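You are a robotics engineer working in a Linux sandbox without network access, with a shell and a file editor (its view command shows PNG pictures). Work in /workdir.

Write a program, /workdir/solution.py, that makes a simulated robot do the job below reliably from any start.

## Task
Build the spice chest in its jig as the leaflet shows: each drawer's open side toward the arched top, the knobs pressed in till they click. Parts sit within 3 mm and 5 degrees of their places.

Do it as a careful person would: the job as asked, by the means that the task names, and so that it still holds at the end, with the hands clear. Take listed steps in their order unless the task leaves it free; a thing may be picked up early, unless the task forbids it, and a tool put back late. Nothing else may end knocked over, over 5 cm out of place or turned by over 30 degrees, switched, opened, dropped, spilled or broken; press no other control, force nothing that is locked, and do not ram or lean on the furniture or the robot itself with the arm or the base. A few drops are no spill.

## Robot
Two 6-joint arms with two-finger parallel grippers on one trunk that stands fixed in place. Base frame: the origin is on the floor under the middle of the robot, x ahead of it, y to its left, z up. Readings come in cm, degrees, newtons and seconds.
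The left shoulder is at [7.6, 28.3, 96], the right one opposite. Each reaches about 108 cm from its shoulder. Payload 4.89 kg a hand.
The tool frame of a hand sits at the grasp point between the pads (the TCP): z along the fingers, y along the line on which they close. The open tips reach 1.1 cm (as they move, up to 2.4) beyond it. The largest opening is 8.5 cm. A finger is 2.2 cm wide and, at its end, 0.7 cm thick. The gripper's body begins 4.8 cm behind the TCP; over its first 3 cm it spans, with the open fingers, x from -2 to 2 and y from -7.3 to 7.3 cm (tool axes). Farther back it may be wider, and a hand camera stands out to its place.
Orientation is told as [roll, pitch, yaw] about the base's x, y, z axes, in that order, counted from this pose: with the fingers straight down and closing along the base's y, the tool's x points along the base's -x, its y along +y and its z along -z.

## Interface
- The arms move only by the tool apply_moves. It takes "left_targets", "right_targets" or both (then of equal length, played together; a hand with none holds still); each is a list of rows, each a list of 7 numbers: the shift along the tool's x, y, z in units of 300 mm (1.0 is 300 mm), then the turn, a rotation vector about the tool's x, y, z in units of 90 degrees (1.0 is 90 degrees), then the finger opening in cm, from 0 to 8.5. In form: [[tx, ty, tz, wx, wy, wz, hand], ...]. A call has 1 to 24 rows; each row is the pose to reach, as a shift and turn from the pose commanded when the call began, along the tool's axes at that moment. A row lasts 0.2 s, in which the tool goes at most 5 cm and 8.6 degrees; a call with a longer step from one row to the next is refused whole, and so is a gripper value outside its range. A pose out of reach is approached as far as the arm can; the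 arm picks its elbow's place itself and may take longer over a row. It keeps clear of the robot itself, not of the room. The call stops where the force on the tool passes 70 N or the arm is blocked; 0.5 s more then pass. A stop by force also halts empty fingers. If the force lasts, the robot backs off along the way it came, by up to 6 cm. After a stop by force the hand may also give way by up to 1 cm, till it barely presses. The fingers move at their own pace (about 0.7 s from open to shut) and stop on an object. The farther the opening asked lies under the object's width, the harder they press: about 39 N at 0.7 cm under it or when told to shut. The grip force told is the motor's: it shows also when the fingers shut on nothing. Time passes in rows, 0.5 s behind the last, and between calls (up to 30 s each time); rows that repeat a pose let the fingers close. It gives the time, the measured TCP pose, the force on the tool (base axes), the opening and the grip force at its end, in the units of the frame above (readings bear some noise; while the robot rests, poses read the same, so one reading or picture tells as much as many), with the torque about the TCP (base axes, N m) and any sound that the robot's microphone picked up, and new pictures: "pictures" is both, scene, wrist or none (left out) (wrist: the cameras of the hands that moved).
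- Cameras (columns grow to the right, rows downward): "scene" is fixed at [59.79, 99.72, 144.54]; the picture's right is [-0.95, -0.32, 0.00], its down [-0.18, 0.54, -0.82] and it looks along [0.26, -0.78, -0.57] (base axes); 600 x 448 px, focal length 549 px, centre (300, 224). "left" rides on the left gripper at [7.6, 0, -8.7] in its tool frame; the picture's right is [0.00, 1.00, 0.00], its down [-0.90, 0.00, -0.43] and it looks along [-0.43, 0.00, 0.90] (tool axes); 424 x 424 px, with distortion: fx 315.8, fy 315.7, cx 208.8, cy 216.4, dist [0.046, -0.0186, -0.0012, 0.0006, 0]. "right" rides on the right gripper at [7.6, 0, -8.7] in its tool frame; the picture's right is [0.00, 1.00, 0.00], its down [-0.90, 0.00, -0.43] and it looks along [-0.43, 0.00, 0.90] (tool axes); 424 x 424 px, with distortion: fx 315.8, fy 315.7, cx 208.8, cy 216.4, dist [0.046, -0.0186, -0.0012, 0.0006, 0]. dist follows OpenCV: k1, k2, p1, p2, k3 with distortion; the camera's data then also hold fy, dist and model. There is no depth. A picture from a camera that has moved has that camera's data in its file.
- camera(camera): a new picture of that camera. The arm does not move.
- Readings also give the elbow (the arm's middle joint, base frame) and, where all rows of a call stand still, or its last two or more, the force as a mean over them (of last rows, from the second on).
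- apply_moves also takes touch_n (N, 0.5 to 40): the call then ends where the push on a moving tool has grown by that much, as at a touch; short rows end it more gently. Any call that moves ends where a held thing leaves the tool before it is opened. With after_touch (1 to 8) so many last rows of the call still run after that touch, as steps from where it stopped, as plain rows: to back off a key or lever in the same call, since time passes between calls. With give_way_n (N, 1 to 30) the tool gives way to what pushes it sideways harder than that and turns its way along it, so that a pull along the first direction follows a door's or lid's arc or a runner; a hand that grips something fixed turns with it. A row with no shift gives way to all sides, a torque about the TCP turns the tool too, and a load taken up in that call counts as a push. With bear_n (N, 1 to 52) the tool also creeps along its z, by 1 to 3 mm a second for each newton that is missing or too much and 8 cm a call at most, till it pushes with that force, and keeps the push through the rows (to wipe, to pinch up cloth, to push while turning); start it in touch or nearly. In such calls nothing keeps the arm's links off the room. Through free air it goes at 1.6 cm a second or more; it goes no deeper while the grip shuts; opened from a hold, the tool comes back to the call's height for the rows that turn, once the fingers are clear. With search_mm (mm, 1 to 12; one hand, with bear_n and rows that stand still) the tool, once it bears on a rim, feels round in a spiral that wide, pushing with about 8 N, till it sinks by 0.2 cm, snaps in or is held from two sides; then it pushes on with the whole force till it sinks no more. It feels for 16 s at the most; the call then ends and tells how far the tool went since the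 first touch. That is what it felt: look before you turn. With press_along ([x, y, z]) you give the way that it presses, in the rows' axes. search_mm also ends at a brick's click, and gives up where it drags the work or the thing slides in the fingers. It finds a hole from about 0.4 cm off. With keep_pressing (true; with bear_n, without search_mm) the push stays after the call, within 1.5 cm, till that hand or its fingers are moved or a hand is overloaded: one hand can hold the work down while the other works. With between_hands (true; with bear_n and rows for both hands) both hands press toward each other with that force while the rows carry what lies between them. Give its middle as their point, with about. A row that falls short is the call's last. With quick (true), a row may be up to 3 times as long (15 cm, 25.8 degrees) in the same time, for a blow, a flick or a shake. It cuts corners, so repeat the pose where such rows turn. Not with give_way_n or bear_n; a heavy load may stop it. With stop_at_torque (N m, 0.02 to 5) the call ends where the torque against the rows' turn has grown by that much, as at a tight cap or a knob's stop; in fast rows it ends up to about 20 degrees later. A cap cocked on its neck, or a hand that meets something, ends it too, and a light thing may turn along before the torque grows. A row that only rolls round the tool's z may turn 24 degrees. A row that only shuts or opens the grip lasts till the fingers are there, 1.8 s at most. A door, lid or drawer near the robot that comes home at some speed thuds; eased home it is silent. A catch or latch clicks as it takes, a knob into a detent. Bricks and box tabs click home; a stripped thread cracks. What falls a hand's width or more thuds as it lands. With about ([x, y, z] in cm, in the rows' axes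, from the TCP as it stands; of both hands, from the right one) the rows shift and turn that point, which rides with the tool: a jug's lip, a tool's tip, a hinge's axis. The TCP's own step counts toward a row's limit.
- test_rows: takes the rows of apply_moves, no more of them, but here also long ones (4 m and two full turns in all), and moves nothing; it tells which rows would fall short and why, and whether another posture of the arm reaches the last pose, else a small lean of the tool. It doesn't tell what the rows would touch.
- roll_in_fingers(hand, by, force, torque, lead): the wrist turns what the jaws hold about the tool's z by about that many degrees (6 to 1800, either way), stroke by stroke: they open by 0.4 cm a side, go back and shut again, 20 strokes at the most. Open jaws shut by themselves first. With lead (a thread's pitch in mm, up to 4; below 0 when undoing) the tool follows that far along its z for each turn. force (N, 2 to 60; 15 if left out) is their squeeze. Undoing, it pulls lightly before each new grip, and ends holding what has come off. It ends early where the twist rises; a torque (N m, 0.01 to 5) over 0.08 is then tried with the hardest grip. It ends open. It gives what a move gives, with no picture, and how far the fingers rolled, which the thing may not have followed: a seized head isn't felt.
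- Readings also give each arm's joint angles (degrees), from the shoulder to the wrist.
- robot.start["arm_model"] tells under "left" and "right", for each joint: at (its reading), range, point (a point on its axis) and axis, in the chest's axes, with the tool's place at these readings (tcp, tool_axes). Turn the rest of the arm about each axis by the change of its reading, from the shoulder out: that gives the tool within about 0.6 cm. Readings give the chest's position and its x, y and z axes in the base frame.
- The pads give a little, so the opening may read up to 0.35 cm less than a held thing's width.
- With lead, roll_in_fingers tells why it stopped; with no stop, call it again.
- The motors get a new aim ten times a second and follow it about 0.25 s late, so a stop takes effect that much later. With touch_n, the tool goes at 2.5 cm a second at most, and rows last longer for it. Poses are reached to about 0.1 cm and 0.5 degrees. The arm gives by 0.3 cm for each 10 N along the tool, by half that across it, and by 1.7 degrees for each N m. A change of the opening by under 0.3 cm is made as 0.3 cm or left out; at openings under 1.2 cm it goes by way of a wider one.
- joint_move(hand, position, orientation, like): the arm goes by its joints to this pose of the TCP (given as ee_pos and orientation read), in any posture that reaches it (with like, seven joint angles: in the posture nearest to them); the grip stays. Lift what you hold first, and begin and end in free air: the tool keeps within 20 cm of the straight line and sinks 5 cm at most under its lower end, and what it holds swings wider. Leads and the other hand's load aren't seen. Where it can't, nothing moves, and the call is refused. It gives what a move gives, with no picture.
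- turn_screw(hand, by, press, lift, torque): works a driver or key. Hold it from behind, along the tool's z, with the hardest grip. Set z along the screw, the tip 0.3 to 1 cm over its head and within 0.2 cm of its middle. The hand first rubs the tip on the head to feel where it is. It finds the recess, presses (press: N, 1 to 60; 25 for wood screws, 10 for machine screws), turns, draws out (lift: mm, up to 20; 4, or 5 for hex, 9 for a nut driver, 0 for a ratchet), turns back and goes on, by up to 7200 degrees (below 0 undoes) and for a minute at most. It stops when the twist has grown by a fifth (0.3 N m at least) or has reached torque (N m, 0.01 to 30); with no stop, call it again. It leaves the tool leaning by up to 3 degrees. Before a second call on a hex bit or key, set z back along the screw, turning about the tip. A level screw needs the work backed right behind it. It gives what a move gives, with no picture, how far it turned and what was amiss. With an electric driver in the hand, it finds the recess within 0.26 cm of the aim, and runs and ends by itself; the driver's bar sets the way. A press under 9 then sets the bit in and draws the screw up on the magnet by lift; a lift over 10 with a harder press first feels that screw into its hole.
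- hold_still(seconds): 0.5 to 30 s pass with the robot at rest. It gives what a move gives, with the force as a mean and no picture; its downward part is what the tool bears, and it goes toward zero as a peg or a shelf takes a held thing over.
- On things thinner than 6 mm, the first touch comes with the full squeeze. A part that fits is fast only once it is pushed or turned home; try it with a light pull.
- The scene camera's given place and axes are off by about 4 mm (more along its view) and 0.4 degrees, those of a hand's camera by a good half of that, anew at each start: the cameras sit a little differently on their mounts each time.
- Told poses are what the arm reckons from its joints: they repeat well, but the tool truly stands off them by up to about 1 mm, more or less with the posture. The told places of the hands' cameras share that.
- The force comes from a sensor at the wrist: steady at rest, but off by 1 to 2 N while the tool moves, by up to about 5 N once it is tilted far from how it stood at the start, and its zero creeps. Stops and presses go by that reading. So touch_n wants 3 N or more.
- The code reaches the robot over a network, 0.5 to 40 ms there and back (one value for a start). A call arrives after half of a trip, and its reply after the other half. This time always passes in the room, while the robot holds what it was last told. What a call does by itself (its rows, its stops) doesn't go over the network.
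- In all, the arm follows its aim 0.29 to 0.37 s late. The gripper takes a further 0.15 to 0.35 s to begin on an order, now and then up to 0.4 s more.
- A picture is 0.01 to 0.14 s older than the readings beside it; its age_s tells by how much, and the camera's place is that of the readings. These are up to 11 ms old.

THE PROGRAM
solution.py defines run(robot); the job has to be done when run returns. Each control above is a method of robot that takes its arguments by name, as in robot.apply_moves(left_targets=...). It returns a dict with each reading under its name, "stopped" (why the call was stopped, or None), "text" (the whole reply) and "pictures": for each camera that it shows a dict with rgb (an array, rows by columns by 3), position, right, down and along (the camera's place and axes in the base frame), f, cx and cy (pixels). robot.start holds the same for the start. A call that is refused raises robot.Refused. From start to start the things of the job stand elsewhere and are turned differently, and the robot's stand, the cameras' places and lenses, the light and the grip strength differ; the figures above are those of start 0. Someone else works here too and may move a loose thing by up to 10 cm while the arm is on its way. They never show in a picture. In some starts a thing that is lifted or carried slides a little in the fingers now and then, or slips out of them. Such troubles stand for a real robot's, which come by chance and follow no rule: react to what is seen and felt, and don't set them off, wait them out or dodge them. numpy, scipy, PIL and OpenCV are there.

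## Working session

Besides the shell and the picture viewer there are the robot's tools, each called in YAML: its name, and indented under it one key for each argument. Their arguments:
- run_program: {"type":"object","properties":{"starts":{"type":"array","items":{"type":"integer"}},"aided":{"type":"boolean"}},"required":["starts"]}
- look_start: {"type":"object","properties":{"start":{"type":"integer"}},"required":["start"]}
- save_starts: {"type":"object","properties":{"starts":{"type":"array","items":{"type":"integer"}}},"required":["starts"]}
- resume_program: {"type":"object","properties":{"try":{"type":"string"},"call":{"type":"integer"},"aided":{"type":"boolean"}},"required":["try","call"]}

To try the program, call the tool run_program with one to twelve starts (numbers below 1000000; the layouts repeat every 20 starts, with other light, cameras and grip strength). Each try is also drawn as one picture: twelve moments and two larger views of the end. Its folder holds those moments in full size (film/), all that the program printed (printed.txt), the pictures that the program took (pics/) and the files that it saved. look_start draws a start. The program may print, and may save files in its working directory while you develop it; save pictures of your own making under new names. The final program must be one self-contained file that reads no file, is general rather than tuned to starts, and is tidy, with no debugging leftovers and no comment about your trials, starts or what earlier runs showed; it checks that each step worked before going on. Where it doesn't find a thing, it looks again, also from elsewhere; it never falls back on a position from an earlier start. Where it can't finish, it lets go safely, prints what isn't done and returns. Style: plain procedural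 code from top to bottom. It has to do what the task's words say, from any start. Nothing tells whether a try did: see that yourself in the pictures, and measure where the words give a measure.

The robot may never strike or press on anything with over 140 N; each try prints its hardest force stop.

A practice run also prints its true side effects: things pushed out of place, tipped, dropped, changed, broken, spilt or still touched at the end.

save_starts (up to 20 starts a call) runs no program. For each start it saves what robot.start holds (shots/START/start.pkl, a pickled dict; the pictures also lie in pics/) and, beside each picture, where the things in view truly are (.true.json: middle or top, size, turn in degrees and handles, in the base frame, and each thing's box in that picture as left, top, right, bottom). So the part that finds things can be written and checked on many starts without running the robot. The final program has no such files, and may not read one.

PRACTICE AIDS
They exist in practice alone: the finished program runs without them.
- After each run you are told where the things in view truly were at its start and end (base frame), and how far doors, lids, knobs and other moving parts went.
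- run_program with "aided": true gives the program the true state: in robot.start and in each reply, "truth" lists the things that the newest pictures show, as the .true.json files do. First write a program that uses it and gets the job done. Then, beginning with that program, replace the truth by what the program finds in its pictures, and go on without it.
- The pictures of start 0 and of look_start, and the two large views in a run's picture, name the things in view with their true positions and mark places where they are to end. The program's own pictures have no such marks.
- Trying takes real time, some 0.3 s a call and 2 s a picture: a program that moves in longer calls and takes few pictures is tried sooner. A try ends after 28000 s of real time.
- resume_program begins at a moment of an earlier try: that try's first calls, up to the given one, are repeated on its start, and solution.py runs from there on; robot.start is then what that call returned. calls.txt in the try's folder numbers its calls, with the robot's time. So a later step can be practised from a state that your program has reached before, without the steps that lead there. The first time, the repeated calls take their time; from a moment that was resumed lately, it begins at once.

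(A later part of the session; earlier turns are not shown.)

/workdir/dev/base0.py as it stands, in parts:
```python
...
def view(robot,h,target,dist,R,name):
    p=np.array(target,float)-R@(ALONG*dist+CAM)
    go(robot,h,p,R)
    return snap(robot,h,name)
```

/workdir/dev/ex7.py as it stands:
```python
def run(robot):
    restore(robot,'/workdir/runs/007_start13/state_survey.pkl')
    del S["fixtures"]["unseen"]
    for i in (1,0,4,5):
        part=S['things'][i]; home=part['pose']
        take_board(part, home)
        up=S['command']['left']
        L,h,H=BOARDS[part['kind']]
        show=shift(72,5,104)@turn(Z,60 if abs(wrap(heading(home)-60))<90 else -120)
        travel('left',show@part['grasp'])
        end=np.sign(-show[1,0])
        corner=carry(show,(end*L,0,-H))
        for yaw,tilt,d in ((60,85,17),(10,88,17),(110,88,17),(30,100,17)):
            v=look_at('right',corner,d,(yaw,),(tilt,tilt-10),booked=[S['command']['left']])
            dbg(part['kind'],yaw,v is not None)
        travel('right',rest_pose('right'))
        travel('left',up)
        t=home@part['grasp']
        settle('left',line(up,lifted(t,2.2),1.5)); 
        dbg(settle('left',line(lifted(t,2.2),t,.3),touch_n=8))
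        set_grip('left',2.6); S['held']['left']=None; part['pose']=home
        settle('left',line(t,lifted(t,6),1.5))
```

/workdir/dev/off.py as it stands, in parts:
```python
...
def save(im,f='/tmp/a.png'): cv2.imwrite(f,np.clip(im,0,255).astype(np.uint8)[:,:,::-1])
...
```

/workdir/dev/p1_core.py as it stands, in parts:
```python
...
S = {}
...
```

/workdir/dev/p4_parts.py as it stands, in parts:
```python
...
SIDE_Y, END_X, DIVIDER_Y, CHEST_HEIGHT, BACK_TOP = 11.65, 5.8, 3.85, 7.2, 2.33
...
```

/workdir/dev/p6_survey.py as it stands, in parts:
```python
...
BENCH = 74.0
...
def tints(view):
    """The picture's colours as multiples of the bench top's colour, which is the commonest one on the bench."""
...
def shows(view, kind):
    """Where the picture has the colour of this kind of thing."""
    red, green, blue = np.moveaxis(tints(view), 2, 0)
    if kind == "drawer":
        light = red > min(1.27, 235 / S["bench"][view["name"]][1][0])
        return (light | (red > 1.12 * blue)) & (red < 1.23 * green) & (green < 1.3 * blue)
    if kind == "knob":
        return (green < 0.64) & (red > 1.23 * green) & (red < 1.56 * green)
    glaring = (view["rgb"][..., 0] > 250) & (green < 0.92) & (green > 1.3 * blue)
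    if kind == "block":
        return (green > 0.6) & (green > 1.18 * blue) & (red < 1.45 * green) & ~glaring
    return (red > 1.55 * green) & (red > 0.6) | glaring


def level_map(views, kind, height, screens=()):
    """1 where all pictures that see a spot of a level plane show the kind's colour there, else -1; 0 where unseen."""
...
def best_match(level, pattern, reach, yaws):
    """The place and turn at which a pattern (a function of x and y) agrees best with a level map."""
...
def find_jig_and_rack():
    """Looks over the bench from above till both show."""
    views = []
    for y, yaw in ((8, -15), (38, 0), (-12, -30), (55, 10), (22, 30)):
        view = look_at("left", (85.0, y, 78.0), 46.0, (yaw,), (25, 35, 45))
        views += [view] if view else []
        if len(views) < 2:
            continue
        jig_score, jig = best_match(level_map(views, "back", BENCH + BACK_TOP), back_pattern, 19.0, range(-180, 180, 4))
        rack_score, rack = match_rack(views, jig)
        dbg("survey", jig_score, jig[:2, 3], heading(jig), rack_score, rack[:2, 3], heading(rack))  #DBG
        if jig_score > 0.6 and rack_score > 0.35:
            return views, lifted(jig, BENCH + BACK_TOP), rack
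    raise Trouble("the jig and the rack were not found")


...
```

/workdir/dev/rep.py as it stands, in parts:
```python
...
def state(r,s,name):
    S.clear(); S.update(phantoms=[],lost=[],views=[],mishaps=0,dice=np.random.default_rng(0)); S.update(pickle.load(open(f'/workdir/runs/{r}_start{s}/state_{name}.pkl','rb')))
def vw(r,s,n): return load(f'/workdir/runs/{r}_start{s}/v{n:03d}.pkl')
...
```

View /tmp/m.png

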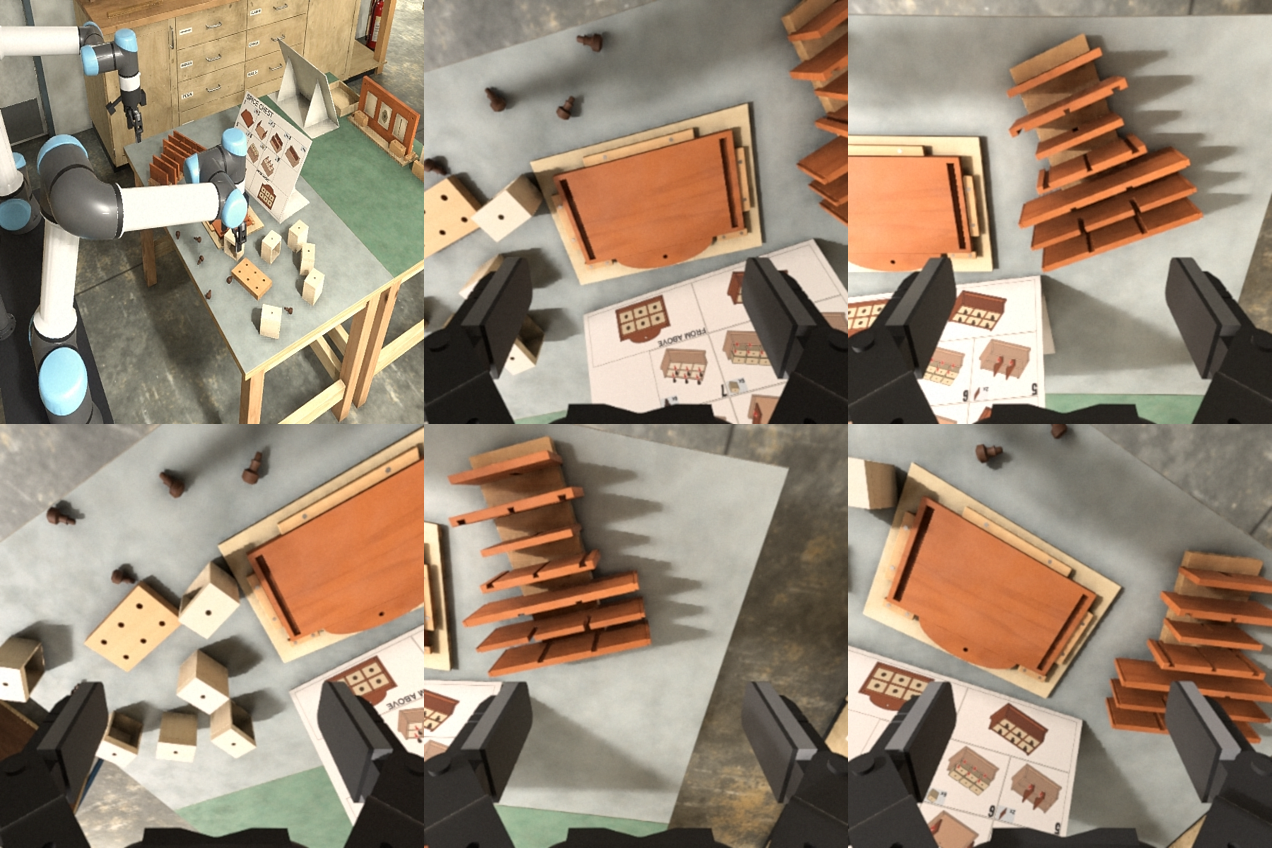

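```bash
cd /workdir/dev; cat sim.py | head -40; ls ../runs/051_start308 | head -30; cat > /tmp/t.py <<'E'
exec(open('/workdir/dev/rep.py').read())
state('051',308,'survey')
from PIL import Image
ims=[]
for n in (1,2,5):
    v=vw('051',308,n); v.pop('tints',None)
    m=shows(v,'back'); t=tints(v)
    print(S['bench'])
    r=t[...,0]/t[...,1]
    ims.append(np.vstack([np.clip(v['rgb'],0,255).astype(np.uint8), np.dstack([m*255,np.clip((r-1)*255,0,255),m*0]).astype(np.uint8)]))
    sel=(r>1.35)&(t[...,0]>1.1)
    print(np.percentile(r[sel],[5,25,50,75,95]), np.percentile((t[...,1]/t[...,2])[sel],[5,25,50,75,95]), np.percentile(v['rgb'][...,0][sel],[5,50,95]))
Image.fromarray(np.hstack(ims)).save('/tmp/m.png')
E
timeout 100 python3 /tmp/t.py
```

```text
# offline world from the truth files
exec(open('/workdir/dev/off.py').read())
for f in sorted(glob.glob('/workdir/dev/p[5-9]*_*.py')): exec(open(f).read())
import json,time,types
def dbg(*a): pass
def truth(s):
    T={}
    for f in glob.glob(f'/workdir/shots/{s}/pics/*.true.json'):
        for t in json.load(open(f))['things']: T[(t['name'],tuple(t['centre']))]=t
    return list(T.values())
def world(s,jy,leaf=(20,0)):
    st=pickle.load(open(f'/workdir/shots/{s}/start.pkl','rb'))
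    begin(types.SimpleNamespace(start=st))
    S['command']['right']=rest_pose('right')
    back=back_board(shift(85,jy,BENCH+BACK_TOP)); S['back']=back
    K={'divider':'divider','side board':'side','end board':'end','notched shelf board':'shelf'}
    for t in truth(s):
        c=t['centre']
        if t['name'] in K: S['things'].append(board(K[t['name']],shift(c[0],c[1],t['foot_top_z'][1])@turn(Z,t['yaw'])))
        if t['name']=='spice drawer': S['things'].append(drawer(shift(c[0],c[1],81.2)@turn(Z,t['yaw'])))
    S['fixtures'].update(bench=box((59.5,-130,0),(200,130,BENCH)),jig=box((-10.6,-16,-BACK_TOP),(12.5,16,-1.5),back['pose']),back=box((-9.4,-14.4,-BACK_TOP),(12.2,14.4,0),back['pose']),
       leaflet=box((-1.6,-21.5,-9),(30.2,21.5,.3),shift(85+leaf[0],jy+leaf[1],75.3)@turn(Y,-60)))
def jig_y(s):
    v=startview(s,'scene'); S.setdefault('mount',{}); 
    m=is_wood(v)
    sc,j=best_match(level_map([v],[m],76.3),back_pattern,19.0,(0,))
    return j[1,3]
calls.txt
film
film.png
log.txt
pics
printed.txt
solution.py
state_1.pkl
state_10.pkl
state_11.pkl
state_12.pkl
state_2.pkl
state_3.pkl
state_4.pkl
state_5.pkl
state_6.pkl
state_7.pkl
state_8.pkl
state_9.pkl
state_survey.pkl
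tb.txt
v001.pkl
v002.pkl
v003.pkl
v004.pkl
v005.pkl
v006.pkl
v007.pkl
v008.pkl
v009.pkl
{'left': (np.int64(3744), array([198.254, 195.123, 182.848], dtype=float32)), 'right': (np.int64(4299), array([181.782, 196.742, 194.561], dtype=float32))}
[1.398 1.614 1.639 1.67  1.731] [1.335 1.452 1.49  1.564 1.641] [214. 218. 232.]
{'left': (np.int64(3744), array([198.254, 195.123, 182.848], dtype=float32)), 'right': (np.int64(4299), array([181.782, 196.742, 194.561], dtype=float32))}
[1.377 1.455 1.551 1.62  1.683] [1.278 1.343 1.393 1.48  1.588] [225. 253. 255.]
{'left': (np.int64(3744), array([198.254, 195.123, 182.848], dtype=float32)), 'right': (np.int64(4299), array([181.782, 196.742, 194.561], dtype=float32))}
[1.574 1.621 1.64  1.659 1.686] [1.403 1.455 1.489 1.532 1.583] [214. 218. 228.]
```

View /tmp/m.png

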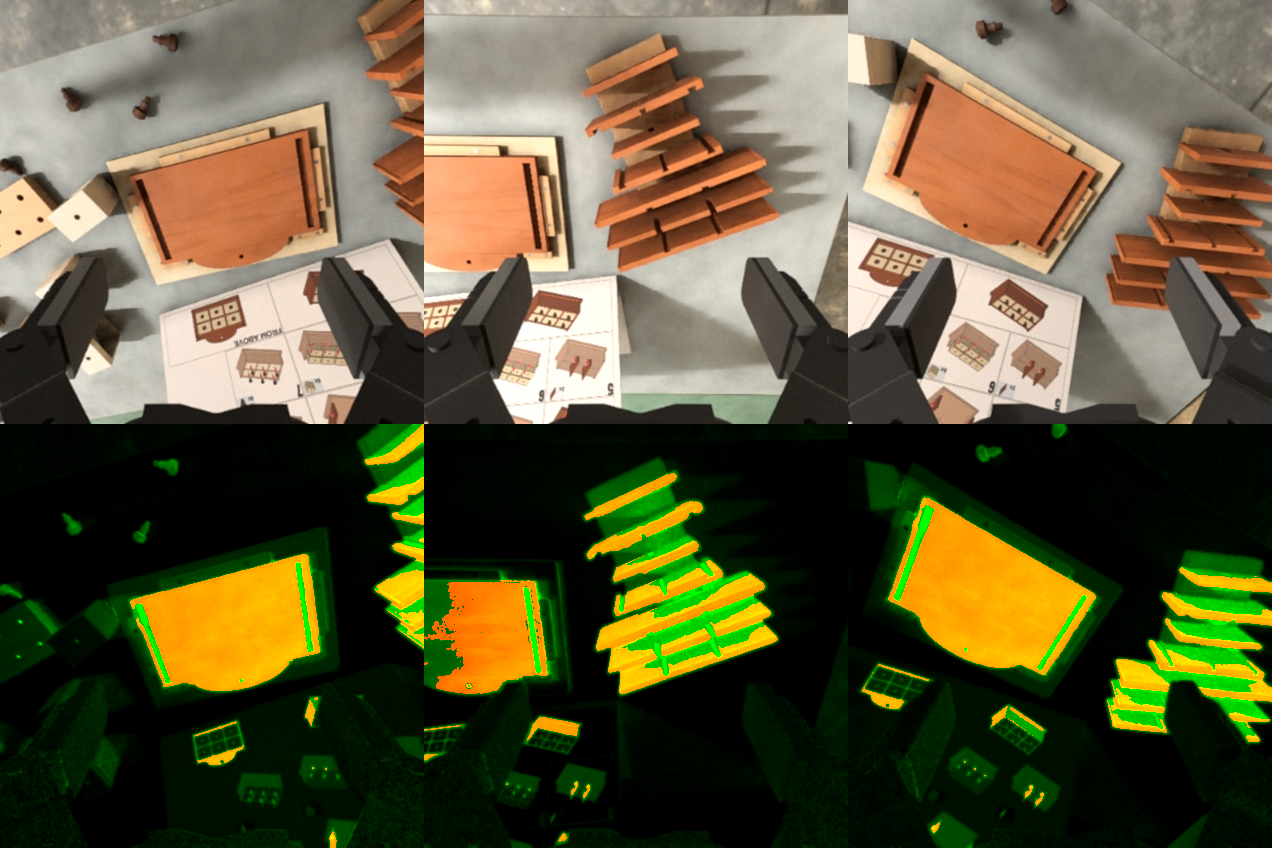

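```bash
cd /workdir/dev; cat > /tmp/t.py <<'E'
exec(open('/workdir/dev/rep.py').read())
import os,re
old_shows=shows
def new_shows(view, kind):
    red, green, blue = np.moveaxis(tints(view), 2, 0)
    if kind in("drawer","knob"): return old_shows(view,kind)
    glaring = (view["rgb"][..., 0] > 250) & ((green < 0.92) & (green > 1.3 * blue) | (red > 1.3 * green) & (green > 1.2 * blue))
    if kind == "block":
        return (green > 0.6) & (green > 1.18 * blue) & (red < 1.45 * green) & ~glaring
    return (red > 1.55 * green) & (red > 0.6) | glaring
seen=set()
for d in sorted(glob.glob('/workdir/runs/0[2-5]*_start*'))[::-1]:
    r,s=re.match(r'.*/(\d+)_start(\d+)',d).groups()
    if s in seen or not os.path.exists(d+'/v002.pkl') or not os.path.exists(d+'/state_survey.pkl'): continue
    try:
        state(r,s,'survey')
        vs=[vw(r,s,n) for n in (1,2)]
        S['bench']={'left':(0,None),'right':(0,None)}
        for v in vs: v.pop('tints',None)
        out=[]
        for f in (old_shows,new_shows):
            shows=f
            sc,j=best_match(level_map(vs,'back',BENCH+BACK_TOP),back_pattern,19.0,(0,4,-4))
            out+=[round(sc,2),int(sum(f(v,'block').sum() for v in vs)),int(sum(f(v,'back').sum() for v in vs))]
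        seen.add(s)
        if out[:3]!=out[3:] : print(r,s,out)
    except Exception as e: print(r,s,'err',repr(e)[:80])
print(len(seen))
E
timeout 400 python3 /tmp/t.py
```

```text
051 310 [0.95, 20499, 45744, 0.95, 20426, 45817]
051 308 [0.52, 23423, 45852, 0.89, 20017, 52931]
042 98 [0.94, 21283, 39881, 0.94, 21228, 39936]
042 64 [0.93, 14509, 44435, 0.93, 14476, 44468]
042 47 [0.94, 19485, 40910, 0.94, 19467, 40928]
040 255 [0.95, 17623, 40249, 0.95, 17607, 40342]
039 243 [0.92, 16691, 43932, 0.92, 16686, 43937]
039 230 [0.95, 25397, 43870, 0.95, 25367, 43900]
037 226 [0.92, 21224, 40309, 0.92, 21189, 40344]
037 223 [0.94, 16655, 45768, 0.93, 16607, 45816]
037 221 [0.9, 18765, 49540, 0.9, 18513, 49792]
037 220 [0.96, 24903, 45708, 0.96, 24812, 45799]
036 213 [0.95, 15342, 38779, 0.95, 15338, 38792]
036 212 [0.94, 22788, 43150, 0.94, 22783, 43155]
032 211 [0.85, 13224, 42625, 0.84, 13189, 42660]
032 209 [0.94, 21534, 37835, 0.94, 21532, 37837]
032 206 [0.94, 16655, 39205, 0.94, 16655, 39244]
032 205 [0.94, 17738, 41307, 0.94, 17721, 41324]
032 200 [0.91, 22231, 41224, 0.91, 22065, 41442]
031 87 [0.87, 17942, 37503, 0.87, 17938, 37508]
030 94 [0.84, 15093, 39891, 0.84, 15054, 39947]
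030 91 [0.79, 13987, 41612, 0.79, 13967, 41632]
030 90 [0.96, 25037, 45634, 0.96, 24675, 45996]
029 63 [0.92, 15269, 43938, 0.92, 15265, 43943]
028 138 [0.95, 18881, 42600, 0.95, 18834, 42655]
028 133 [0.94, 14271, 35519, 0.94, 14228, 35628]
028 130 [0.93, 21202, 45997, 0.93, 21177, 46023]
025 65 [0.95, 20004, 43712, 0.95, 19996, 43720]
024 44 [0.94, 16909, 39562, 0.94, 16904, 39567]
023 41 [0.94, 18129, 39990, 0.94, 18096, 40037]
022 43 [0.92, 15001, 42699, 0.92, 14909, 42791]
95
```

```bash
cd /workdir/dev; python3 - <<'E'
p='p6_survey.py'; s=open(p).read()
a='''    glaring = (view["rgb"][..., 0] > 250) & (green < 0.92) & (green > 1.3 * blue)
'''
b='''    glaring = (view["rgb"][..., 0] > 250) & ((green < 0.92) & (green > 1.3 * blue) | (red > 1.3 * green) & (green > 1.2 * blue))
'''
assert a in s; s=s.replace(a,b)
a='''        if jig_score > 0.6 and rack_score > 0.35:
'''
b='''        if jig_score > (0.6 if len(views) < 4 else 0.45) and rack_score > 0.35:
'''
assert a in s; s=s.replace(a,b)
open(p,'w').write(s)
E
python3 final.py; wc ../solution.py; grep -c DBG ../solution.py; head -40 ../solution.py; cp ../solution.py final_b.py
```

```text
unused globals []
unused in search {'row'}
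2246 lines; longest 140 over 140: 0 []
  2245  15348 114857 ../solution.py
0
"""Builds the spice chest in its jig.

The hand cameras find the jig, the boards in their rack, the drawers and the knobs by fitting their shapes to the
pictures. The parts go in in the leaflet's order: sides, end boards, shelf, dividers, drawers, knobs. Each is measured
in the fingers over its place, lowered by feel, then checked and pressed home. A part that slips, falls or has been
moved is looked for and taken up again.
"""

import contextlib
import itertools

import cv2
import numpy as np
from scipy.linalg import block_diag
from scipy.optimize import linear_sum_assignment
from scipy.spatial.transform import Rotation

# Units are cm, degrees and newtons. A pose is a 4 x 4 matrix in the base frame.

# ---------------------------------------------------------------- poses

X, Y, Z = np.eye(3)
DOWN = np.diag([-1.0, 1.0, -1.0, 1.0])
S = {}


class Trouble(Exception):
    """A step that cannot be carried out as things stand."""


def unit(v):
    return np.asarray(v, float) / np.linalg.norm(v)


def shift(x=0.0, y=0.0, z=0.0):
    pose = np.eye(4)
    pose[:3, 3] = x, y, z
    return pose
```

```bash
cd /workdir; grep -n "while \|itertools.count\|itertools.cycle" solution.py | grep -v '"""' | head -30
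```

```text
1936:    while True:
```

```bash
cd /workdir; sed -n 1900,1975p solution.py
```

```text
        tilts = (0,) if part["kind"] == "drawer" or heights[-1] < 1 else (0, -1, 1, -2, 2, -3, 3)
        search(views, part, chest, [lifted(seat, z) @ turn(Y, tilt) for z in heights for tilt in tilts], (0.15 * X,), 0.15)
    part["spread"] = spread(0.1, 0.1, 0.2, 1.0, 0.5, 0.5)
    fit(views, [part, *chest], (4, 3, 2, 1.5), loose=0.8)
    part["spread"] = SEATED
    for other in itertools.takewhile(lambda other: other is not part and other["kind"] in BOARDS, S["placed"].values()):
        other["sure"] &= bool(shows_in_place(other))
    if part["score"] < 0.5 or part["seen"] < 25:
        return None, None
    reach = {"knob": 0.0, "drawer": 1.8}.get(part["kind"], part["hull"][1][0] - 3.0)
    tops = carry(part["pose"], [(end * reach, 0, 0) for end in (1, -1)])
    top = tops[np.argmax(tops[:, 2])]
    return top + 0.7 * Z * (part["kind"] == "knob"), top[2] - seat[2, 3]


def chest_views(point, change=0):
    """A picture from each hand of this point of the chest."""
    yaws = np.roll([45, 60, 30, 15], change)
    views = [look_at(hand, point, 26.0, INWARD[hand] * yaws, np.roll((45, 55, 35), change)) for hand in OTHER]
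    return [view for view in views if view]


def note_placed(part, place):
    part.update(against_chest(part["kind"], part["pose"]), place=place, sure=False)
    S["placed"][(part["kind"], *place[:2, 3])] = part
    S["heard"] = ""


def note_loose(part):
    del S["placed"][(part["kind"], *part.pop("place")[:2, 3])]
    part.update(make(part["kind"], part["pose"]), clicked=False)


def make_sure(part):
    """Sees to it that a part is right down in its place, and a knob clicked in."""
    pushes, unseen = [28.0, 34.0, 40.0, 40.0], 0
    while True:
        views, S["views"] = S["views"] or chest_views(part["pose"][:3, 3], unseen), []
        top, proud = measure_seated(part, views)
        if top is None:
            unseen += 1
            if unseen > 2:
                note_loose(part)
                lose(part)
                raise Trouble(f"the {part['kind']} was not made out in its place")
        elif proud < 0.15 and (part["kind"] != "knob" or part.get("clicked")) or proud < 0.25 and not pushes:
            break
        elif not pushes:
            note_loose(part)
            raise Trouble(f"the {part['kind']} does not go home")
        else:
            sunk = press(top, pushes.pop(0))
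            part["clicked"] = "snap" in S["heard"] or "click" in S["heard"]
            if part["clicked"] if part["kind"] == "knob" else proud - sunk < 0.1 and len(pushes) < 3:
                part["pose"] = lifted(part["pose"], -proud)
                break
    part["sure"], S["mishaps"] = True, 0


# ---------------------------------------------------------------- fetching parts

def slides(part, pose):
    """Level pushes on the sides of a part in this pose, as (start, move, pose after it). It comes to lie flat where there is room."""
    middle, half = hull_of(dict(part, pose=pose))
    up = np.argmax(np.abs(middle[2, :3]))
    levelling = Rotation.align_vectors(Z, middle[:3, up] * np.sign(middle[2, up]))[0].as_rotvec(degrees=True)
    flat = turn(levelling) @ shift(*-middle[:3, 3]) @ pose
    for axis, sign in itertools.product(np.delete(range(3), up), (1, -1)):
        along = sign * middle[:3, axis]
        way, start = unit(along * (1, 1, 0)), middle[:3, 3] - half[axis] * along + (0.35 - half[up]) * Z
        for far in np.arange(0.5, 20.1, 0.5):
            spot = middle[:3, 3] + far * way
            moved = [lifted(shift(*spot[:2], ground(spot[None])[0] + half[up]) @ flat, 0.3),
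                     shift(*far * way + (far * max(along[2], 0) + 0.3) * Z) @ pose]
            moved = [lifted(after, -0.3) for after in moved if gap_round(dict(part, pose=after), [part]) > -0.05]
            if not moved or spot[0] < min(66.0, middle[0, 3]):
```

run_program:
  starts: [311,312,313,314,315,316,317,318,319,320,321,322]

```text
start 311: the program ran to its end; ended at 1350 s after 621 calls; force stops 0; side effects: none; picture: runs/052_start311/film.png
truly, at the start (base frame, cm): divider middle [66.7, 17.6, 78.4], turned -62.0 degrees; side board middle [70.1, 19.5, 78.7], turned -62.0 degrees; divider middle [73.6, 21.3, 78.4], turned 118.0 degrees; side board middle [77.0, 23.1, 78.7], turned 118.0 degrees; end board middle [80.5, 24.9, 78.4], turned -62.0 degrees; notched shelf board middle [83.9, 26.8, 78.4], turned -62.0 degrees; end board middle [87.4, 28.6, 78.4], turned 118.0 degrees; spice drawer middle [96.1, -56.4, 77.6], turned -64.0 degrees; spice drawer middle [99.4, -36.0, 77.6], turned -95.0 degrees; spice drawer middle [83.0, -48.4, 77.6], turned -166.0 degrees; spice drawer middle [67.5, -3.9, 77.6], turned 39.0 degrees; spice drawer middle [87.2, -37.9, 77.6], turned -174.0 degrees; spice drawer middle [97.2, -46.9, 77.6], turned 84.0 degrees; turned knob middle [66.3, -26.1, 75.0], turned 126.0 degrees; turned knob middle [88.3, -22.6, 75.0], turned -34.0 degrees; turned knob middle [69.9, -46.1, 75.0], turned 165.0 degrees
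truly, at the end (base frame, cm): divider middle [85.0, -7.9, 79.9], turned 0.0 degrees; side board middle [85.0, -15.7, 79.5], turned 0.0 degrees; divider middle [85.0, -0.1, 79.9], turned 180.0 degrees; side board middle [85.1, 7.6, 79.5], turned 180.0 degrees; end board middle [79.2, -4.0, 79.9], turned -90.0 degrees; notched shelf board middle [85.0, -4.0, 79.9], turned -90.0 degrees; end board middle [90.8, -4.0, 79.9], turned 90.0 degrees; spice drawer middle [87.9, -4.0, 79.9], turned -90.0 degrees; spice drawer middle [87.9, 3.6, 79.9], turned -90.0 degrees; spice drawer middle [82.2, 3.7, 79.9], turned -90.0 degrees; spice drawer middle [82.2, -11.7, 79.9], turned -90.0 degrees; spice drawer middle [87.9, -11.7, 79.9], turned -90.0 degrees; spice drawer middle [82.2, -3.9, 79.9], turned -90.0 degrees; turned knob middle [87.9, -11.7, 84.2], turned -161.0 degrees; turned knob middle [87.9, 3.6, 84.2], turned -134.0 degrees; turned knob middle [82.2, 3.7, 84.2], turned -163.0 degrees
The spice chest is built.

start 312: the program ran to its end; ended at 1408 s after 627 calls; force stops 0; side effects: none; picture: runs/052_start312/film.png
truly, at the start (base frame, cm): divider middle [75.8, 39.9, 78.4], turned -78.0 degrees; side board middle [79.6, 40.7, 78.7], turned -78.0 degrees; divider middle [83.4, 41.6, 78.4], turned 102.0 degrees; side board middle [87.3, 42.4, 78.7], turned 102.0 degrees; end board middle [91.1, 43.2, 78.4], turned -78.0 degrees; notched shelf board middle [94.9, 44.1, 78.4], turned -78.0 degrees; end board middle [98.7, 44.9, 78.4], turned 102.0 degrees; spice drawer middle [89.8, -26.4, 77.6], turned -178.0 degrees; spice drawer middle [69.1, -3.0, 77.6], turned 85.0 degrees; spice drawer middle [110.4, -24.8, 77.6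], turned -154.0 degrees; spice drawer middle [67.3, 13.0, 77.6], turned 60.0 degrees; spice drawer middle [94.3, -12.9, 77.6], turned -40.0 degrees; spice drawer middle [71.5, -37.5, 77.6], turned -10.0 degrees; turned knob middle [71.3, 4.7, 75.0], turned 162.0 degrees; turned knob middle [82.8, -23.0, 75.0], turned 138.0 degrees; turned knob middle [65.1, -22.9, 75.0], turned -10.0 degrees
truly, at the end (base frame, cm): divider middle [85.0, 7.1, 79.9], turned 0.0 degrees; side board middle [85.0, -0.7, 79.5], turned 0.0 degrees; divider middle [85.0, 14.8, 79.9], turned 180.0 degrees; side board middle [85.0, 22.6, 79.5], turned -180.0 degrees; end board middle [79.2, 10.9, 79.9], turned -90.0 degrees; notched shelf board middle [85.0, 10.9, 79.9], turned -90.0 degrees; end board middle [90.8, 10.9, 79.9], turned 90.0 degrees; spice drawer middle [87.9, 18.6, 79.9], turned -90.0 degrees; spice drawer middle [82.1, 10.9, 79.9], turned -90.0 degrees; spice drawer middle [87.9, 10.9, 79.9], turned -90.0 degrees; spice drawer middle [82.2, 18.6, 79.9], turned -90.0 degrees; spice drawer middle [87.8, 3.2, 79.9], turned -90.0 degrees; spice drawer middle [82.1, 3.2, 79.9], turned -90.0 degrees; turned knob middle [87.9, 18.6, 84.2], turned 13.0 degrees; turned knob middle [87.8, 3.2, 84.2], turned 179.0 degrees; turned knob middle [82.2, 18.6, 84.2], turned 73.0 degrees
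The spice chest is built.

start 313: the program ran to its end; ended at 1257 s after 558 calls; force stops 0; side effects: none; picture: runs/052_start313/film.png
truly, at the start (base frame, cm): divider middle [77.1, 41.4, 78.4], turned -99.0 degrees; side board middle [80.9, 40.8, 78.7], turned -99.0 degrees; divider middle [84.8, 40.2, 78.4], turned 81.0 degrees; side board middle [88.6, 39.6, 78.7], turned 81.0 degrees; end board middle [92.5, 39.0, 78.4], turned -99.0 degrees; notched shelf board middle [96.3, 38.4, 78.4], turned -99.0 degrees; end board middle [100.2, 37.8, 78.4], turned 81.0 degrees; spice drawer middle [91.8, -20.6, 77.6], turned 155.0 degrees; spice drawer middle [95.7, -28.9, 77.6], turned 179.0 degrees; spice drawer middle [87.4, -33.0, 77.6], turned 91.0 degrees; spice drawer middle [104.9, -31.6, 77.6], turned -121.0 degrees; spice drawer middle [73.9, -42.7, 77.6], turned 64.0 degrees; spice drawer middle [88.0, -44.7, 77.6], turned -5.0 degrees; turned knob middle [68.0, 11.2, 75.0], turned -131.0 degrees; turned knob middle [62.7, -11.6, 75.6], turned -107.0 degrees; turned knob middle [99.2, -18.2, 75.0], turned 56.0 degrees
truly, at the end (base frame, cm): divider middle [85.1, 9.8, 79.9], turned -180.0 degrees; side board middle [85.1, 17.6, 79.5], turned -180.0 degrees; divider middle [85.1, 2.1, 79.9], turned 0.0 degrees; side board middle [85.0, -5.7, 79.5], turned 0.0 degrees; end board middle [79.2, 5.9, 79.9], turned -90.0 degrees; notched shelf board middle [85.1, 5.9, 79.9], turned -90.0 degrees; end board middle [90.9, 5.9, 79.9], turned 90.0 degrees; spice drawer middle [82.1, -1.7, 79.9], turned -90.0 degrees; spice drawer middle [82.3, 13.6, 79.9], turned -90.0 degrees; spice drawer middle [82.3, 5.9, 79.9],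 turned -90.0 degrees; spice drawer middle [87.9, 13.6, 79.9], turned -90.0 degrees; spice drawer middle [87.9, 5.9, 79.9], turned -91.0 degrees; spice drawer middle [87.9, -1.8, 79.9], turned -90.0 degrees; turned knob middle [87.9, -1.8, 84.2], turned 166.0 degrees; turned knob middle [82.3, 13.6, 84.2], turned -83.0 degrees; turned knob middle [82.3, 5.9, 84.2], turned -148.0 degrees
The spice chest is built.

start 314: the program ran to its end; ended at 1371 s after 613 calls; force stops 0; side effects: none; picture: runs/052_start314/film.png
truly, at the start (base frame, cm): divider middle [66.3, 30.2, 78.4], turned -82.0 degrees; side board middle [70.2, 30.8, 78.7], turned -82.0 degrees; divider middle [74.0, 31.3, 78.4], turned 98.0 degrees; side board middle [77.9, 31.9, 78.7], turned 98.0 degrees; end board middle [81.8, 32.5, 78.4], turned -82.0 degrees; notched shelf board middle [85.6, 33.0, 78.4], turned -82.0 degrees; end board middle [89.5, 33.6, 78.4], turned 98.0 degrees; spice drawer middle [72.7, -54.0, 77.6], turned -73.0 degrees; spice drawer middle [104.5, -21.7, 77.6], turned 140.0 degrees; spice drawer middle [66.4, -43.2, 77.6], turned 95.0 degrees; spice drawer middle [96.6, -47.6, 77.6], turned -97.0 degrees; spice drawer middle [69.7, -17.5, 77.6], turned 67.0 degrees; spice drawer middle [107.0, -36.6, 77.6], turned -16.0 degrees; turned knob middle [63.1, -30.3, 75.6], turned -2.0 degrees; turned knob middle [76.3, -30.0, 75.0], turned 99.0 degrees; turned knob middle [64.2, -34.3, 75.0], turned -118.0 degrees
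truly, at the end (base frame, cm): divider middle [85.1, -7.9, 79.9], turned 0.0 degrees; side board middle [85.1, -15.7, 79.5], turned 0.0 degrees; divider middle [85.1, -0.2, 79.9], turned 180.0 degrees; side board middle [85.1, 7.6, 79.5], turned -180.0 degrees; end board middle [79.3, -4.1, 79.9], turned -90.0 degrees; notched shelf board middle [85.1, -4.1, 79.9], turned -90.0 degrees; end board middle [90.9, -4.1, 79.9], turned 90.0 degrees; spice drawer middle [88.0, -11.8, 79.9], turned -90.0 degrees; spice drawer middle [87.9, 3.6, 79.9], turned -90.0 degrees; spice drawer middle [82.2, -4.1, 79.9], turned -90.0 degrees; spice drawer middle [88.0, -4.1, 79.9], turned -90.0 degrees; spice drawer middle [82.3, 3.6, 79.9], turned -90.0 degrees; spice drawer middle [82.3, -11.8, 79.9], turned -90.0 degrees; turned knob middle [82.3, -11.8, 84.2], turned 28.0 degrees; turned knob middle [87.9, 3.6, 84.2], turned -165.0 degrees; turned knob middle [88.0, -11.8, 84.2], turned -163.0 degrees
The spice chest is built.

start 315: the program ran to its end; ended at 1377 s after 603 calls; force stops 0; side effects: none; picture: runs/052_start315/film.png
truly, at the start (base frame, cm): divider middle [73.8, 33.1, 78.4], turned -72.0 degrees; side board middle [77.5, 34.3, 78.7], turned -72.0 degrees; divider middle [81.2, 35.5, 78.4], turned 108.0 degrees; side board middle [84.9, 36.7, 78.7], turned 108.0 degrees; end board middle [88.7, 37.9, 78.4], turned -72.0 degrees; notched shelf board middle [92.4, 39.1, 78.4], turned -72.0 degrees; end board middle [96.1, 40.3, 78.4], turned 108.0 degrees; spice drawer middle [83.3, -46.2, 77.6], turned 157.0 degrees; spice drawer middle [92.1, -35.5, 77.6], turned 180.0 degrees; spice drawer middle [82.5, -16.9, 77.6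], turned -123.0 degrees; spice drawer middle [69.2, -0.3, 77.6], turned -127.0 degrees; spice drawer middle [103.2, -22.6, 77.6], turned -53.0 degrees; spice drawer middle [67.2, -35.4, 77.6], turned 13.0 degrees; turned knob middle [67.4, 8.1, 75.0], turned 11.0 degrees; turned knob middle [64.6, -16.4, 75.6], turned -150.0 degrees; turned knob middle [93.9, -10.8, 74.8], turned -29.0 degrees
truly, at the end (base frame, cm): divider middle [85.0, 2.1, 79.9], turned 0.0 degrees; side board middle [85.1, -5.7, 79.5], turned 0.0 degrees; divider middle [85.0, 9.8, 79.9], turned 180.0 degrees; side board middle [85.0, 17.6, 79.5], turned -180.0 degrees; end board middle [79.2, 5.9, 79.9], turned -90.0 degrees; notched shelf board middle [85.0, 5.9, 79.9], turned -90.0 degrees; end board middle [90.8, 5.9, 79.9], turned 90.0 degrees; spice drawer middle [87.9, -1.7, 79.9], turned -90.0 degrees; spice drawer middle [82.2, -1.8, 79.9], turned -90.0 degrees; spice drawer middle [87.9, 13.7, 79.9], turned -90.0 degrees; spice drawer middle [82.1, 13.7, 79.9], turned -90.0 degrees; spice drawer middle [87.9, 5.9, 79.9], turned -90.0 degrees; spice drawer middle [82.2, 5.9, 79.9], turned -90.0 degrees; turned knob middle [82.1, 13.7, 84.2], turned 77.0 degrees; turned knob middle [82.2, 5.9, 84.2], turned -135.0 degrees; turned knob middle [87.9, 13.7, 84.2], turned 82.0 degrees
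The spice chest is built.

start 316: the program ran to its end; ended at 1282 s after 585 calls; force stops 0; side effects: none; picture: runs/052_start316/film.png
truly, at the start (base frame, cm): divider middle [71.0, 32.5, 78.4], turned -80.0 degrees; side board middle [74.9, 33.2, 78.7], turned -80.0 degrees; divider middle [78.7, 33.9, 78.4], turned 100.0 degrees; side board middle [82.5, 34.6, 78.7], turned 100.0 degrees; end board middle [86.4, 35.3, 78.4], turned -80.0 degrees; notched shelf board middle [90.2, 36.0, 78.4], turned -80.0 degrees; end board middle [94.1, 36.7, 78.4], turned 100.0 degrees; spice drawer middle [67.4, 9.9, 77.6], turned 164.0 degrees; spice drawer middle [68.2, -12.7, 77.6], turned 157.0 degrees; spice drawer middle [83.8, -38.3, 77.6], turned -105.0 degrees; spice drawer middle [86.3, -17.8, 77.6], turned 170.0 degrees; spice drawer middle [104.2, -30.2, 77.6], turned -2.0 degrees; spice drawer middle [95.6, -40.8, 77.6], turned 19.0 degrees; turned knob middle [65.3, -26.6, 75.6], turned -119.0 degrees; turned knob middle [102.8, -42.5, 75.0], turned -61.0 degrees; turned knob middle [63.2, -31.3, 75.0], turned -107.0 degrees
truly, at the end (base frame, cm): divider middle [85.1, 4.7, 79.9], turned 0.0 degrees; side board middle [85.1, -10.7, 79.5], turned 0.0 degrees; divider middle [85.1, -2.9, 79.9], turned -180.0 degrees; side board middle [85.1, 12.6, 79.5], turned -180.0 degrees; end board middle [79.3, 0.9, 79.9], turned -90.0 degrees; notched shelf board middle [85.1, 0.9, 79.9], turned -90.0 degrees; end board middle [90.9, 0.9, 79.9], turned 90.0 degrees; spice drawer middle [82.3, 8.5, 79.9], turned -90.0 degrees; spice drawer middle [87.9, 8.6, 79.9], turned -90.0 degrees; spice drawer middle [87.9, 0.9, 79.9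], turned -90.0 degrees; spice drawer middle [88.0, -6.8, 79.9], turned -90.0 degrees; spice drawer middle [82.2, -6.7, 79.9], turned -90.0 degrees; spice drawer middle [82.2, 0.9, 79.9], turned -90.0 degrees; turned knob middle [82.2, 0.9, 84.2], turned -71.0 degrees; turned knob middle [88.0, -6.8, 84.2], turned -166.0 degrees; turned knob middle [87.9, 0.9, 84.2], turned -164.0 degrees
The spice chest is built.

start 317: the program ran to its end; ended at 1335 s after 596 calls; force stops 0; side effects: none; picture: runs/052_start317/film.png
truly, at the start (base frame, cm): divider middle [69.9, 33.3, 78.4], turned -98.0 degrees; side board middle [73.8, 32.7, 78.7], turned -98.0 degrees; divider middle [77.6, 32.1, 78.4], turned 82.0 degrees; side board middle [81.5, 31.6, 78.7], turned 82.0 degrees; end board middle [85.4, 31.0, 78.4], turned -98.0 degrees; notched shelf board middle [89.2, 30.4, 78.4], turned -98.0 degrees; end board middle [93.1, 29.9, 78.4], turned 82.0 degrees; spice drawer middle [83.5, -23.8, 77.6], turned -145.0 degrees; spice drawer middle [64.5, -37.5, 77.6], turned 84.0 degrees; spice drawer middle [89.3, -35.4, 77.6], turned 13.0 degrees; spice drawer middle [93.3, -25.4, 77.6], turned -90.0 degrees; spice drawer middle [74.9, -48.3, 77.6], turned 148.0 degrees; spice drawer middle [109.4, -46.5, 77.6], turned -143.0 degrees; turned knob middle [91.1, -49.6, 75.0], turned -162.0 degrees; turned knob middle [74.2, -17.0, 75.9], turned 163.0 degrees; turned knob middle [87.0, -42.4, 75.0], turned 12.0 degrees
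truly, at the end (base frame, cm): divider middle [85.1, -7.9, 79.9], turned 180.0 degrees; side board middle [85.1, 7.6, 79.5], turned 180.0 degrees; divider middle [85.0, -0.1, 79.9], turned 0.0 degrees; side board middle [85.0, -15.7, 79.5], turned 0.0 degrees; end board middle [79.2, -4.0, 79.9], turned -90.0 degrees; notched shelf board middle [85.1, -4.0, 79.9], turned -90.0 degrees; end board middle [90.9, -4.0, 79.9], turned 90.0 degrees; spice drawer middle [88.0, -11.7, 79.9], turned -90.0 degrees; spice drawer middle [82.2, -4.0, 79.9], turned -90.0 degrees; spice drawer middle [82.2, -11.7, 79.9], turned -90.0 degrees; spice drawer middle [87.9, -4.1, 79.9], turned -90.0 degrees; spice drawer middle [82.3, 3.7, 79.9], turned -90.0 degrees; spice drawer middle [87.9, 3.7, 79.9], turned -90.0 degrees; turned knob middle [87.9, 3.7, 84.2], turned -142.0 degrees; turned knob middle [87.9, -4.1, 84.2], turned 160.0 degrees; turned knob middle [82.2, -11.7, 84.2], turned -73.0 degrees
The spice chest is built.

start 318: the program ran to its end; ended at 1482 s after 648 calls; force stops 0; side effects: none; picture: runs/052_start318/film.png
truly, at the start (base frame, cm): divider middle [75.6, 44.1, 78.4], turned -93.0 degrees; side board middle [79.5, 43.8, 78.7], turned -93.0 degrees; divider middle [83.4, 43.6, 78.4], turned 87.0 degrees; side board middle [87.3, 43.4, 78.7], turned 87.0 degrees; end board middle [91.1, 43.2, 78.4], turned -93.0 degrees; notched shelf board middle [95.0, 42.9, 78.4], turned -93.0 degrees; end board middle [98.9, 42.7, 78.4], turned 87.0 degrees; spice drawer middle [83.4, -36.7, 77.6], turned -172.0 degrees; spice drawer middle [107.9, -27.8, 77.6], turned 134.0 degrees; spice drawer middle [97.2, -36.2, 77.6],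 turned -107.0 degrees; spice drawer middle [103.4, -5.5, 77.6], turned 86.0 degrees; spice drawer middle [97.2, -19.1, 77.6], turned 139.0 degrees; spice drawer middle [82.9, -13.8, 77.6], turned 79.0 degrees; turned knob middle [71.5, 16.5, 75.0], turned -78.0 degrees; turned knob middle [65.7, -8.7, 74.8], turned 78.0 degrees; turned knob middle [82.0, -26.4, 75.0], turned -149.0 degrees
truly, at the end (base frame, cm): divider middle [85.1, 7.1, 79.9], turned 180.0 degrees; side board middle [85.1, 22.6, 79.5], turned -180.0 degrees; divider middle [85.0, 14.8, 79.9], turned 0.0 degrees; side board middle [85.0, -0.7, 79.5], turned 0.0 degrees; end board middle [79.2, 10.9, 79.9], turned -90.0 degrees; notched shelf board middle [85.1, 10.9, 79.9], turned -90.0 degrees; end board middle [90.9, 10.9, 79.9], turned 90.0 degrees; spice drawer middle [82.2, 3.3, 79.9], turned -90.0 degrees; spice drawer middle [87.9, 10.9, 79.9], turned -90.0 degrees; spice drawer middle [87.9, 3.3, 79.9], turned -90.0 degrees; spice drawer middle [87.9, 18.7, 79.9], turned -90.0 degrees; spice drawer middle [82.2, 11.0, 79.9], turned -90.0 degrees; spice drawer middle [82.3, 18.7, 79.9], turned -90.0 degrees; turned knob middle [87.9, 18.7, 84.2], turned 165.0 degrees; turned knob middle [87.9, 10.9, 84.2], turned 150.0 degrees; turned knob middle [82.2, 3.3, 84.2], turned -147.0 degrees
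The spice chest is built.

start 319: the program ran to its end; ended at 1375 s after 611 calls; force stops 0; side effects: none; picture: runs/052_start319/film.png
truly, at the start (base frame, cm): divider middle [75.6, 40.7, 78.4], turned -93.0 degrees; side board middle [79.5, 40.5, 78.7], turned -93.0 degrees; divider middle [83.4, 40.3, 78.4], turned 87.0 degrees; side board middle [87.3, 40.1, 78.7], turned 87.0 degrees; end board middle [91.2, 39.9, 78.4], turned -93.0 degrees; notched shelf board middle [95.1, 39.7, 78.4], turned -93.0 degrees; end board middle [99.0, 39.5, 78.4], turned 87.0 degrees; spice drawer middle [70.8, 12.9, 77.6], turned 71.0 degrees; spice drawer middle [90.2, -29.8, 77.6], turned -40.0 degrees; spice drawer middle [67.9, -39.7, 77.6], turned 102.0 degrees; spice drawer middle [94.8, -14.7, 77.6], turned -61.0 degrees; spice drawer middle [81.7, -22.2, 77.6], turned 89.0 degrees; spice drawer middle [101.1, -25.1, 77.6], turned 33.0 degrees; turned knob middle [64.8, -9.0, 75.0], turned 57.0 degrees; turned knob middle [69.2, 1.8, 74.8], turned -16.0 degrees; turned knob middle [63.0, -3.2, 75.0], turned -6.0 degrees
truly, at the end (base frame, cm): divider middle [85.0, 9.8, 79.9], turned -180.0 degrees; side board middle [85.0, 17.6, 79.5], turned -180.0 degrees; divider middle [85.0, 2.1, 79.9], turned 0.0 degrees; side board middle [85.0, -5.7, 79.5], turned 0.0 degrees; end board middle [79.2, 6.0, 79.9], turned -90.0 degrees; notched shelf board middle [85.0, 6.0, 79.9], turned -90.0 degrees; end board middle [90.8, 6.0, 79.9], turned 90.0 degrees; spice drawer middle [87.8, 13.7, 79.9], turned -90.0 degrees; spice drawer middle [87.9, -1.7, 79.9], turned -90.0 degrees; spice drawer middle [82.2, 13.6, 79.9], turned -90.0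 degrees; spice drawer middle [87.8, 5.9, 79.9], turned -90.0 degrees; spice drawer middle [82.2, 5.9, 79.9], turned -90.0 degrees; spice drawer middle [82.1, -1.8, 79.9], turned -90.0 degrees; turned knob middle [87.8, 13.7, 84.2], turned 164.0 degrees; turned knob middle [82.2, 5.9, 84.2], turned 65.0 degrees; turned knob middle [82.2, 13.6, 84.2], turned 73.0 degrees
The spice chest is built.

start 320: the program ran to its end; ended at 1529 s after 677 calls; force stops 0; side effects: none; picture: runs/052_start320/film.png
truly, at the start (base frame, cm): divider middle [76.2, 45.2, 78.4], turned -69.0 degrees; side board middle [79.8, 46.6, 78.7], turned -69.0 degrees; divider middle [83.5, 48.0, 78.4], turned 111.0 degrees; side board middle [87.1, 49.4, 78.7], turned 111.0 degrees; end board middle [90.7, 50.8, 78.4], turned -69.0 degrees; notched shelf board middle [94.4, 52.2, 78.4], turned -69.0 degrees; end board middle [98.0, 53.6, 78.4], turned 111.0 degrees; spice drawer middle [69.7, 2.1, 77.6], turned -48.0 degrees; spice drawer middle [81.7, -9.2, 77.6], turned 122.0 degrees; spice drawer middle [94.8, -32.5, 77.6], turned 13.0 degrees; spice drawer middle [91.3, -8.4, 77.6], turned -106.0 degrees; spice drawer middle [92.3, -18.0, 77.6], turned -168.0 degrees; spice drawer middle [81.7, -24.4, 77.6], turned 4.0 degrees; turned knob middle [98.1, -7.4, 75.0], turned 179.0 degrees; turned knob middle [63.6, 18.9, 75.0], turned 148.0 degrees; turned knob middle [104.2, -7.6, 75.0], turned 173.0 degrees
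truly, at the end (base frame, cm): divider middle [85.0, 19.7, 79.9], turned 0.0 degrees; side board middle [85.0, 4.2, 79.5], turned 0.0 degrees; divider middle [85.0, 12.0, 79.9], turned 180.0 degrees; side board middle [85.0, 27.6, 79.5], turned 180.0 degrees; end board middle [79.2, 15.9, 79.9], turned -90.0 degrees; notched shelf board middle [85.0, 15.9, 79.9], turned -90.0 degrees; end board middle [90.8, 15.9, 79.9], turned 90.0 degrees; spice drawer middle [87.9, 23.5, 79.9], turned -90.0 degrees; spice drawer middle [82.2, 23.6, 79.9], turned -90.0 degrees; spice drawer middle [82.2, 8.2, 79.9], turned -90.0 degrees; spice drawer middle [87.8, 15.8, 79.9], turned -90.0 degrees; spice drawer middle [82.1, 15.8, 79.9], turned -90.0 degrees; spice drawer middle [87.9, 8.2, 79.9], turned -90.0 degrees; turned knob middle [87.9, 8.2, 84.2], turned -136.0 degrees; turned knob middle [82.2, 8.2, 84.2], turned 165.0 degrees; turned knob middle [87.8, 15.8, 84.2], turned -175.0 degrees
The spice chest is built.

start 321: the program ran to its end; ended at 1245 s after 417 calls; force stops 0; side effects: none; picture: runs/052_start321/film.png
truly, at the start (base frame, cm): divider middle [76.4, 34.7, 78.4], turned -74.0 degrees; side board middle [80.2, 35.8, 78.7], turned -74.0 degrees; divider middle [83.9, 36.9, 78.4], turned 106.0 degrees; side board middle [87.7, 38.0, 78.7], turned 106.0 degrees; end board middle [91.4, 39.1, 78.4], turned -74.0 degrees; notched shelf board middle [95.2, 40.2, 78.4], turned -74.0 degrees; end board middle [98.9, 41.3, 78.4], turned 106.0 degrees; spice drawer middle [79.6, -12.5, 77.6], turned -178.0 degrees; spice drawer middle [92.0, -14.9, 77.6], turned -163.0 degrees; spice drawer middle [107.3, -43.5, 77.6],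 turned -180.0 degrees; spice drawer middle [101.4, -26.1, 77.6], turned 177.0 degrees; spice drawer middle [70.5, -40.1, 77.6], turned -158.0 degrees; spice drawer middle [81.2, -47.3, 77.6], turned -173.0 degrees; turned knob middle [90.2, -26.8, 75.0], turned -62.0 degrees; turned knob middle [92.2, -22.9, 75.0], turned -2.0 degrees; turned knob middle [87.7, -37.2, 75.0], turned -95.0 degrees
truly, at the end (base frame, cm): divider middle [76.4, 34.7, 78.4], turned -74.0 degrees; side board middle [86.4, -5.8, 81.6], turned 0.0 degrees; divider middle [81.9, -27.0, 77.6], turned -74.0 degrees; side board middle [86.4, 17.5, 81.6], turned -180.0 degrees; end board middle [79.6, 5.9, 79.8], turned -90.0 degrees; notched shelf board middle [85.7, 5.9, 79.8], turned -90.0 degrees; end board middle [91.9, 5.9, 79.8], turned 90.0 degrees; spice drawer middle [79.6, -12.5, 77.6], turned -178.0 degrees; spice drawer middle [92.0, -14.9, 77.6], turned -163.0 degrees; spice drawer middle [107.3, -43.5, 77.6], turned -180.0 degrees; spice drawer middle [101.4, -26.1, 77.6], turned 177.0 degrees; spice drawer middle [70.5, -40.1, 77.6], turned -158.0 degrees; spice drawer middle [81.2, -47.3, 77.6], turned -173.0 degrees; turned knob middle [90.2, -26.8, 75.0], turned -62.0 degrees; turned knob middle [87.7, -37.2, 75.0], turned -95.0 degrees; turned knob middle [94.9, -36.0, 75.0], turned -68.0 degrees
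The spice chest is not finished: the fingers met something on their way down.
Not in place: 2 of 2 (side).
Not in place: 2 of 2 (end).
Not in place: 1 of 1 (shelf).
Not in place: 2 of 2 (divider).
Not in place: 6 of 6 (drawer).
Not in place: 6 of 6 (knob).

start 322: the program ran to its end; ended at 1436 s after 657 calls; force stops 0; side effects: none; picture: runs/052_start322/film.png
truly, at the start (base frame, cm): divider middle [71.1, 31.5, 78.4], turned -63.0 degrees; side board middle [74.6, 33.3, 78.7], turned -63.0 degrees; divider middle [78.0, 35.1, 78.4], turned 117.0 degrees; side board middle [81.5, 36.8, 78.7], turned 117.0 degrees; end board middle [85.0, 38.6, 78.4], turned -63.0 degrees; notched shelf board middle [88.4, 40.4, 78.4], turned -63.0 degrees; end board middle [91.9, 42.2, 78.4], turned 117.0 degrees; spice drawer middle [79.8, -48.6, 77.6], turned 35.0 degrees; spice drawer middle [110.0, -33.1, 77.6], turned -138.0 degrees; spice drawer middle [84.1, -38.0, 77.6], turned -57.0 degrees; spice drawer middle [67.4, -6.2, 77.6], turned 46.0 degrees; spice drawer middle [84.4, -24.6, 77.6], turned -93.0 degrees; spice drawer middle [94.5, -51.1, 77.6], turned -95.0 degrees; turned knob middle [98.8, -29.0, 75.0], turned 29.0 degrees; turned knob middle [87.8, -48.6, 75.0], turned -177.0 degrees; turned knob middle [70.4, -18.2, 75.0], turned 109.0 degrees
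truly, at the end (base frame, cm): divider middle [85.1, 4.8, 79.9], turned 0.0 degrees; side board middle [85.0, -10.7, 79.5], turned 0.0 degrees; divider middle [85.1, -2.8, 79.9], turned -180.0 degrees; side board middle [85.1, 12.6, 79.5], turned 180.0 degrees; end board middle [79.2, 1.0, 79.9], turned -90.0 degrees; notched shelf board middle [85.1, 1.0, 79.9], turned -90.0 degrees; end board middle [90.9, 1.0, 79.9], turned 90.0 degrees; spice drawer middle [82.2, -6.7, 79.9], turned -90.0 degrees; spice drawer middle [88.0, 8.7, 79.9], turned -90.0 degrees; spice drawer middle [87.9, -6.7, 79.9], turned -90.0 degrees; spice drawer middle [82.2, 8.6, 79.9], turned -90.0 degrees; spice drawer middle [82.2, 1.0, 79.9], turned -90.0 degrees; spice drawer middle [87.9, 1.0, 79.9], turned -90.0 degrees; turned knob middle [87.9, -6.7, 84.2], turned -89.0 degrees; turned knob middle [87.9, 1.0, 84.2], turned -176.0 degrees; turned knob middle [82.2, -6.7, 84.2], turned 26.0 degrees
The spice chest is built.
```

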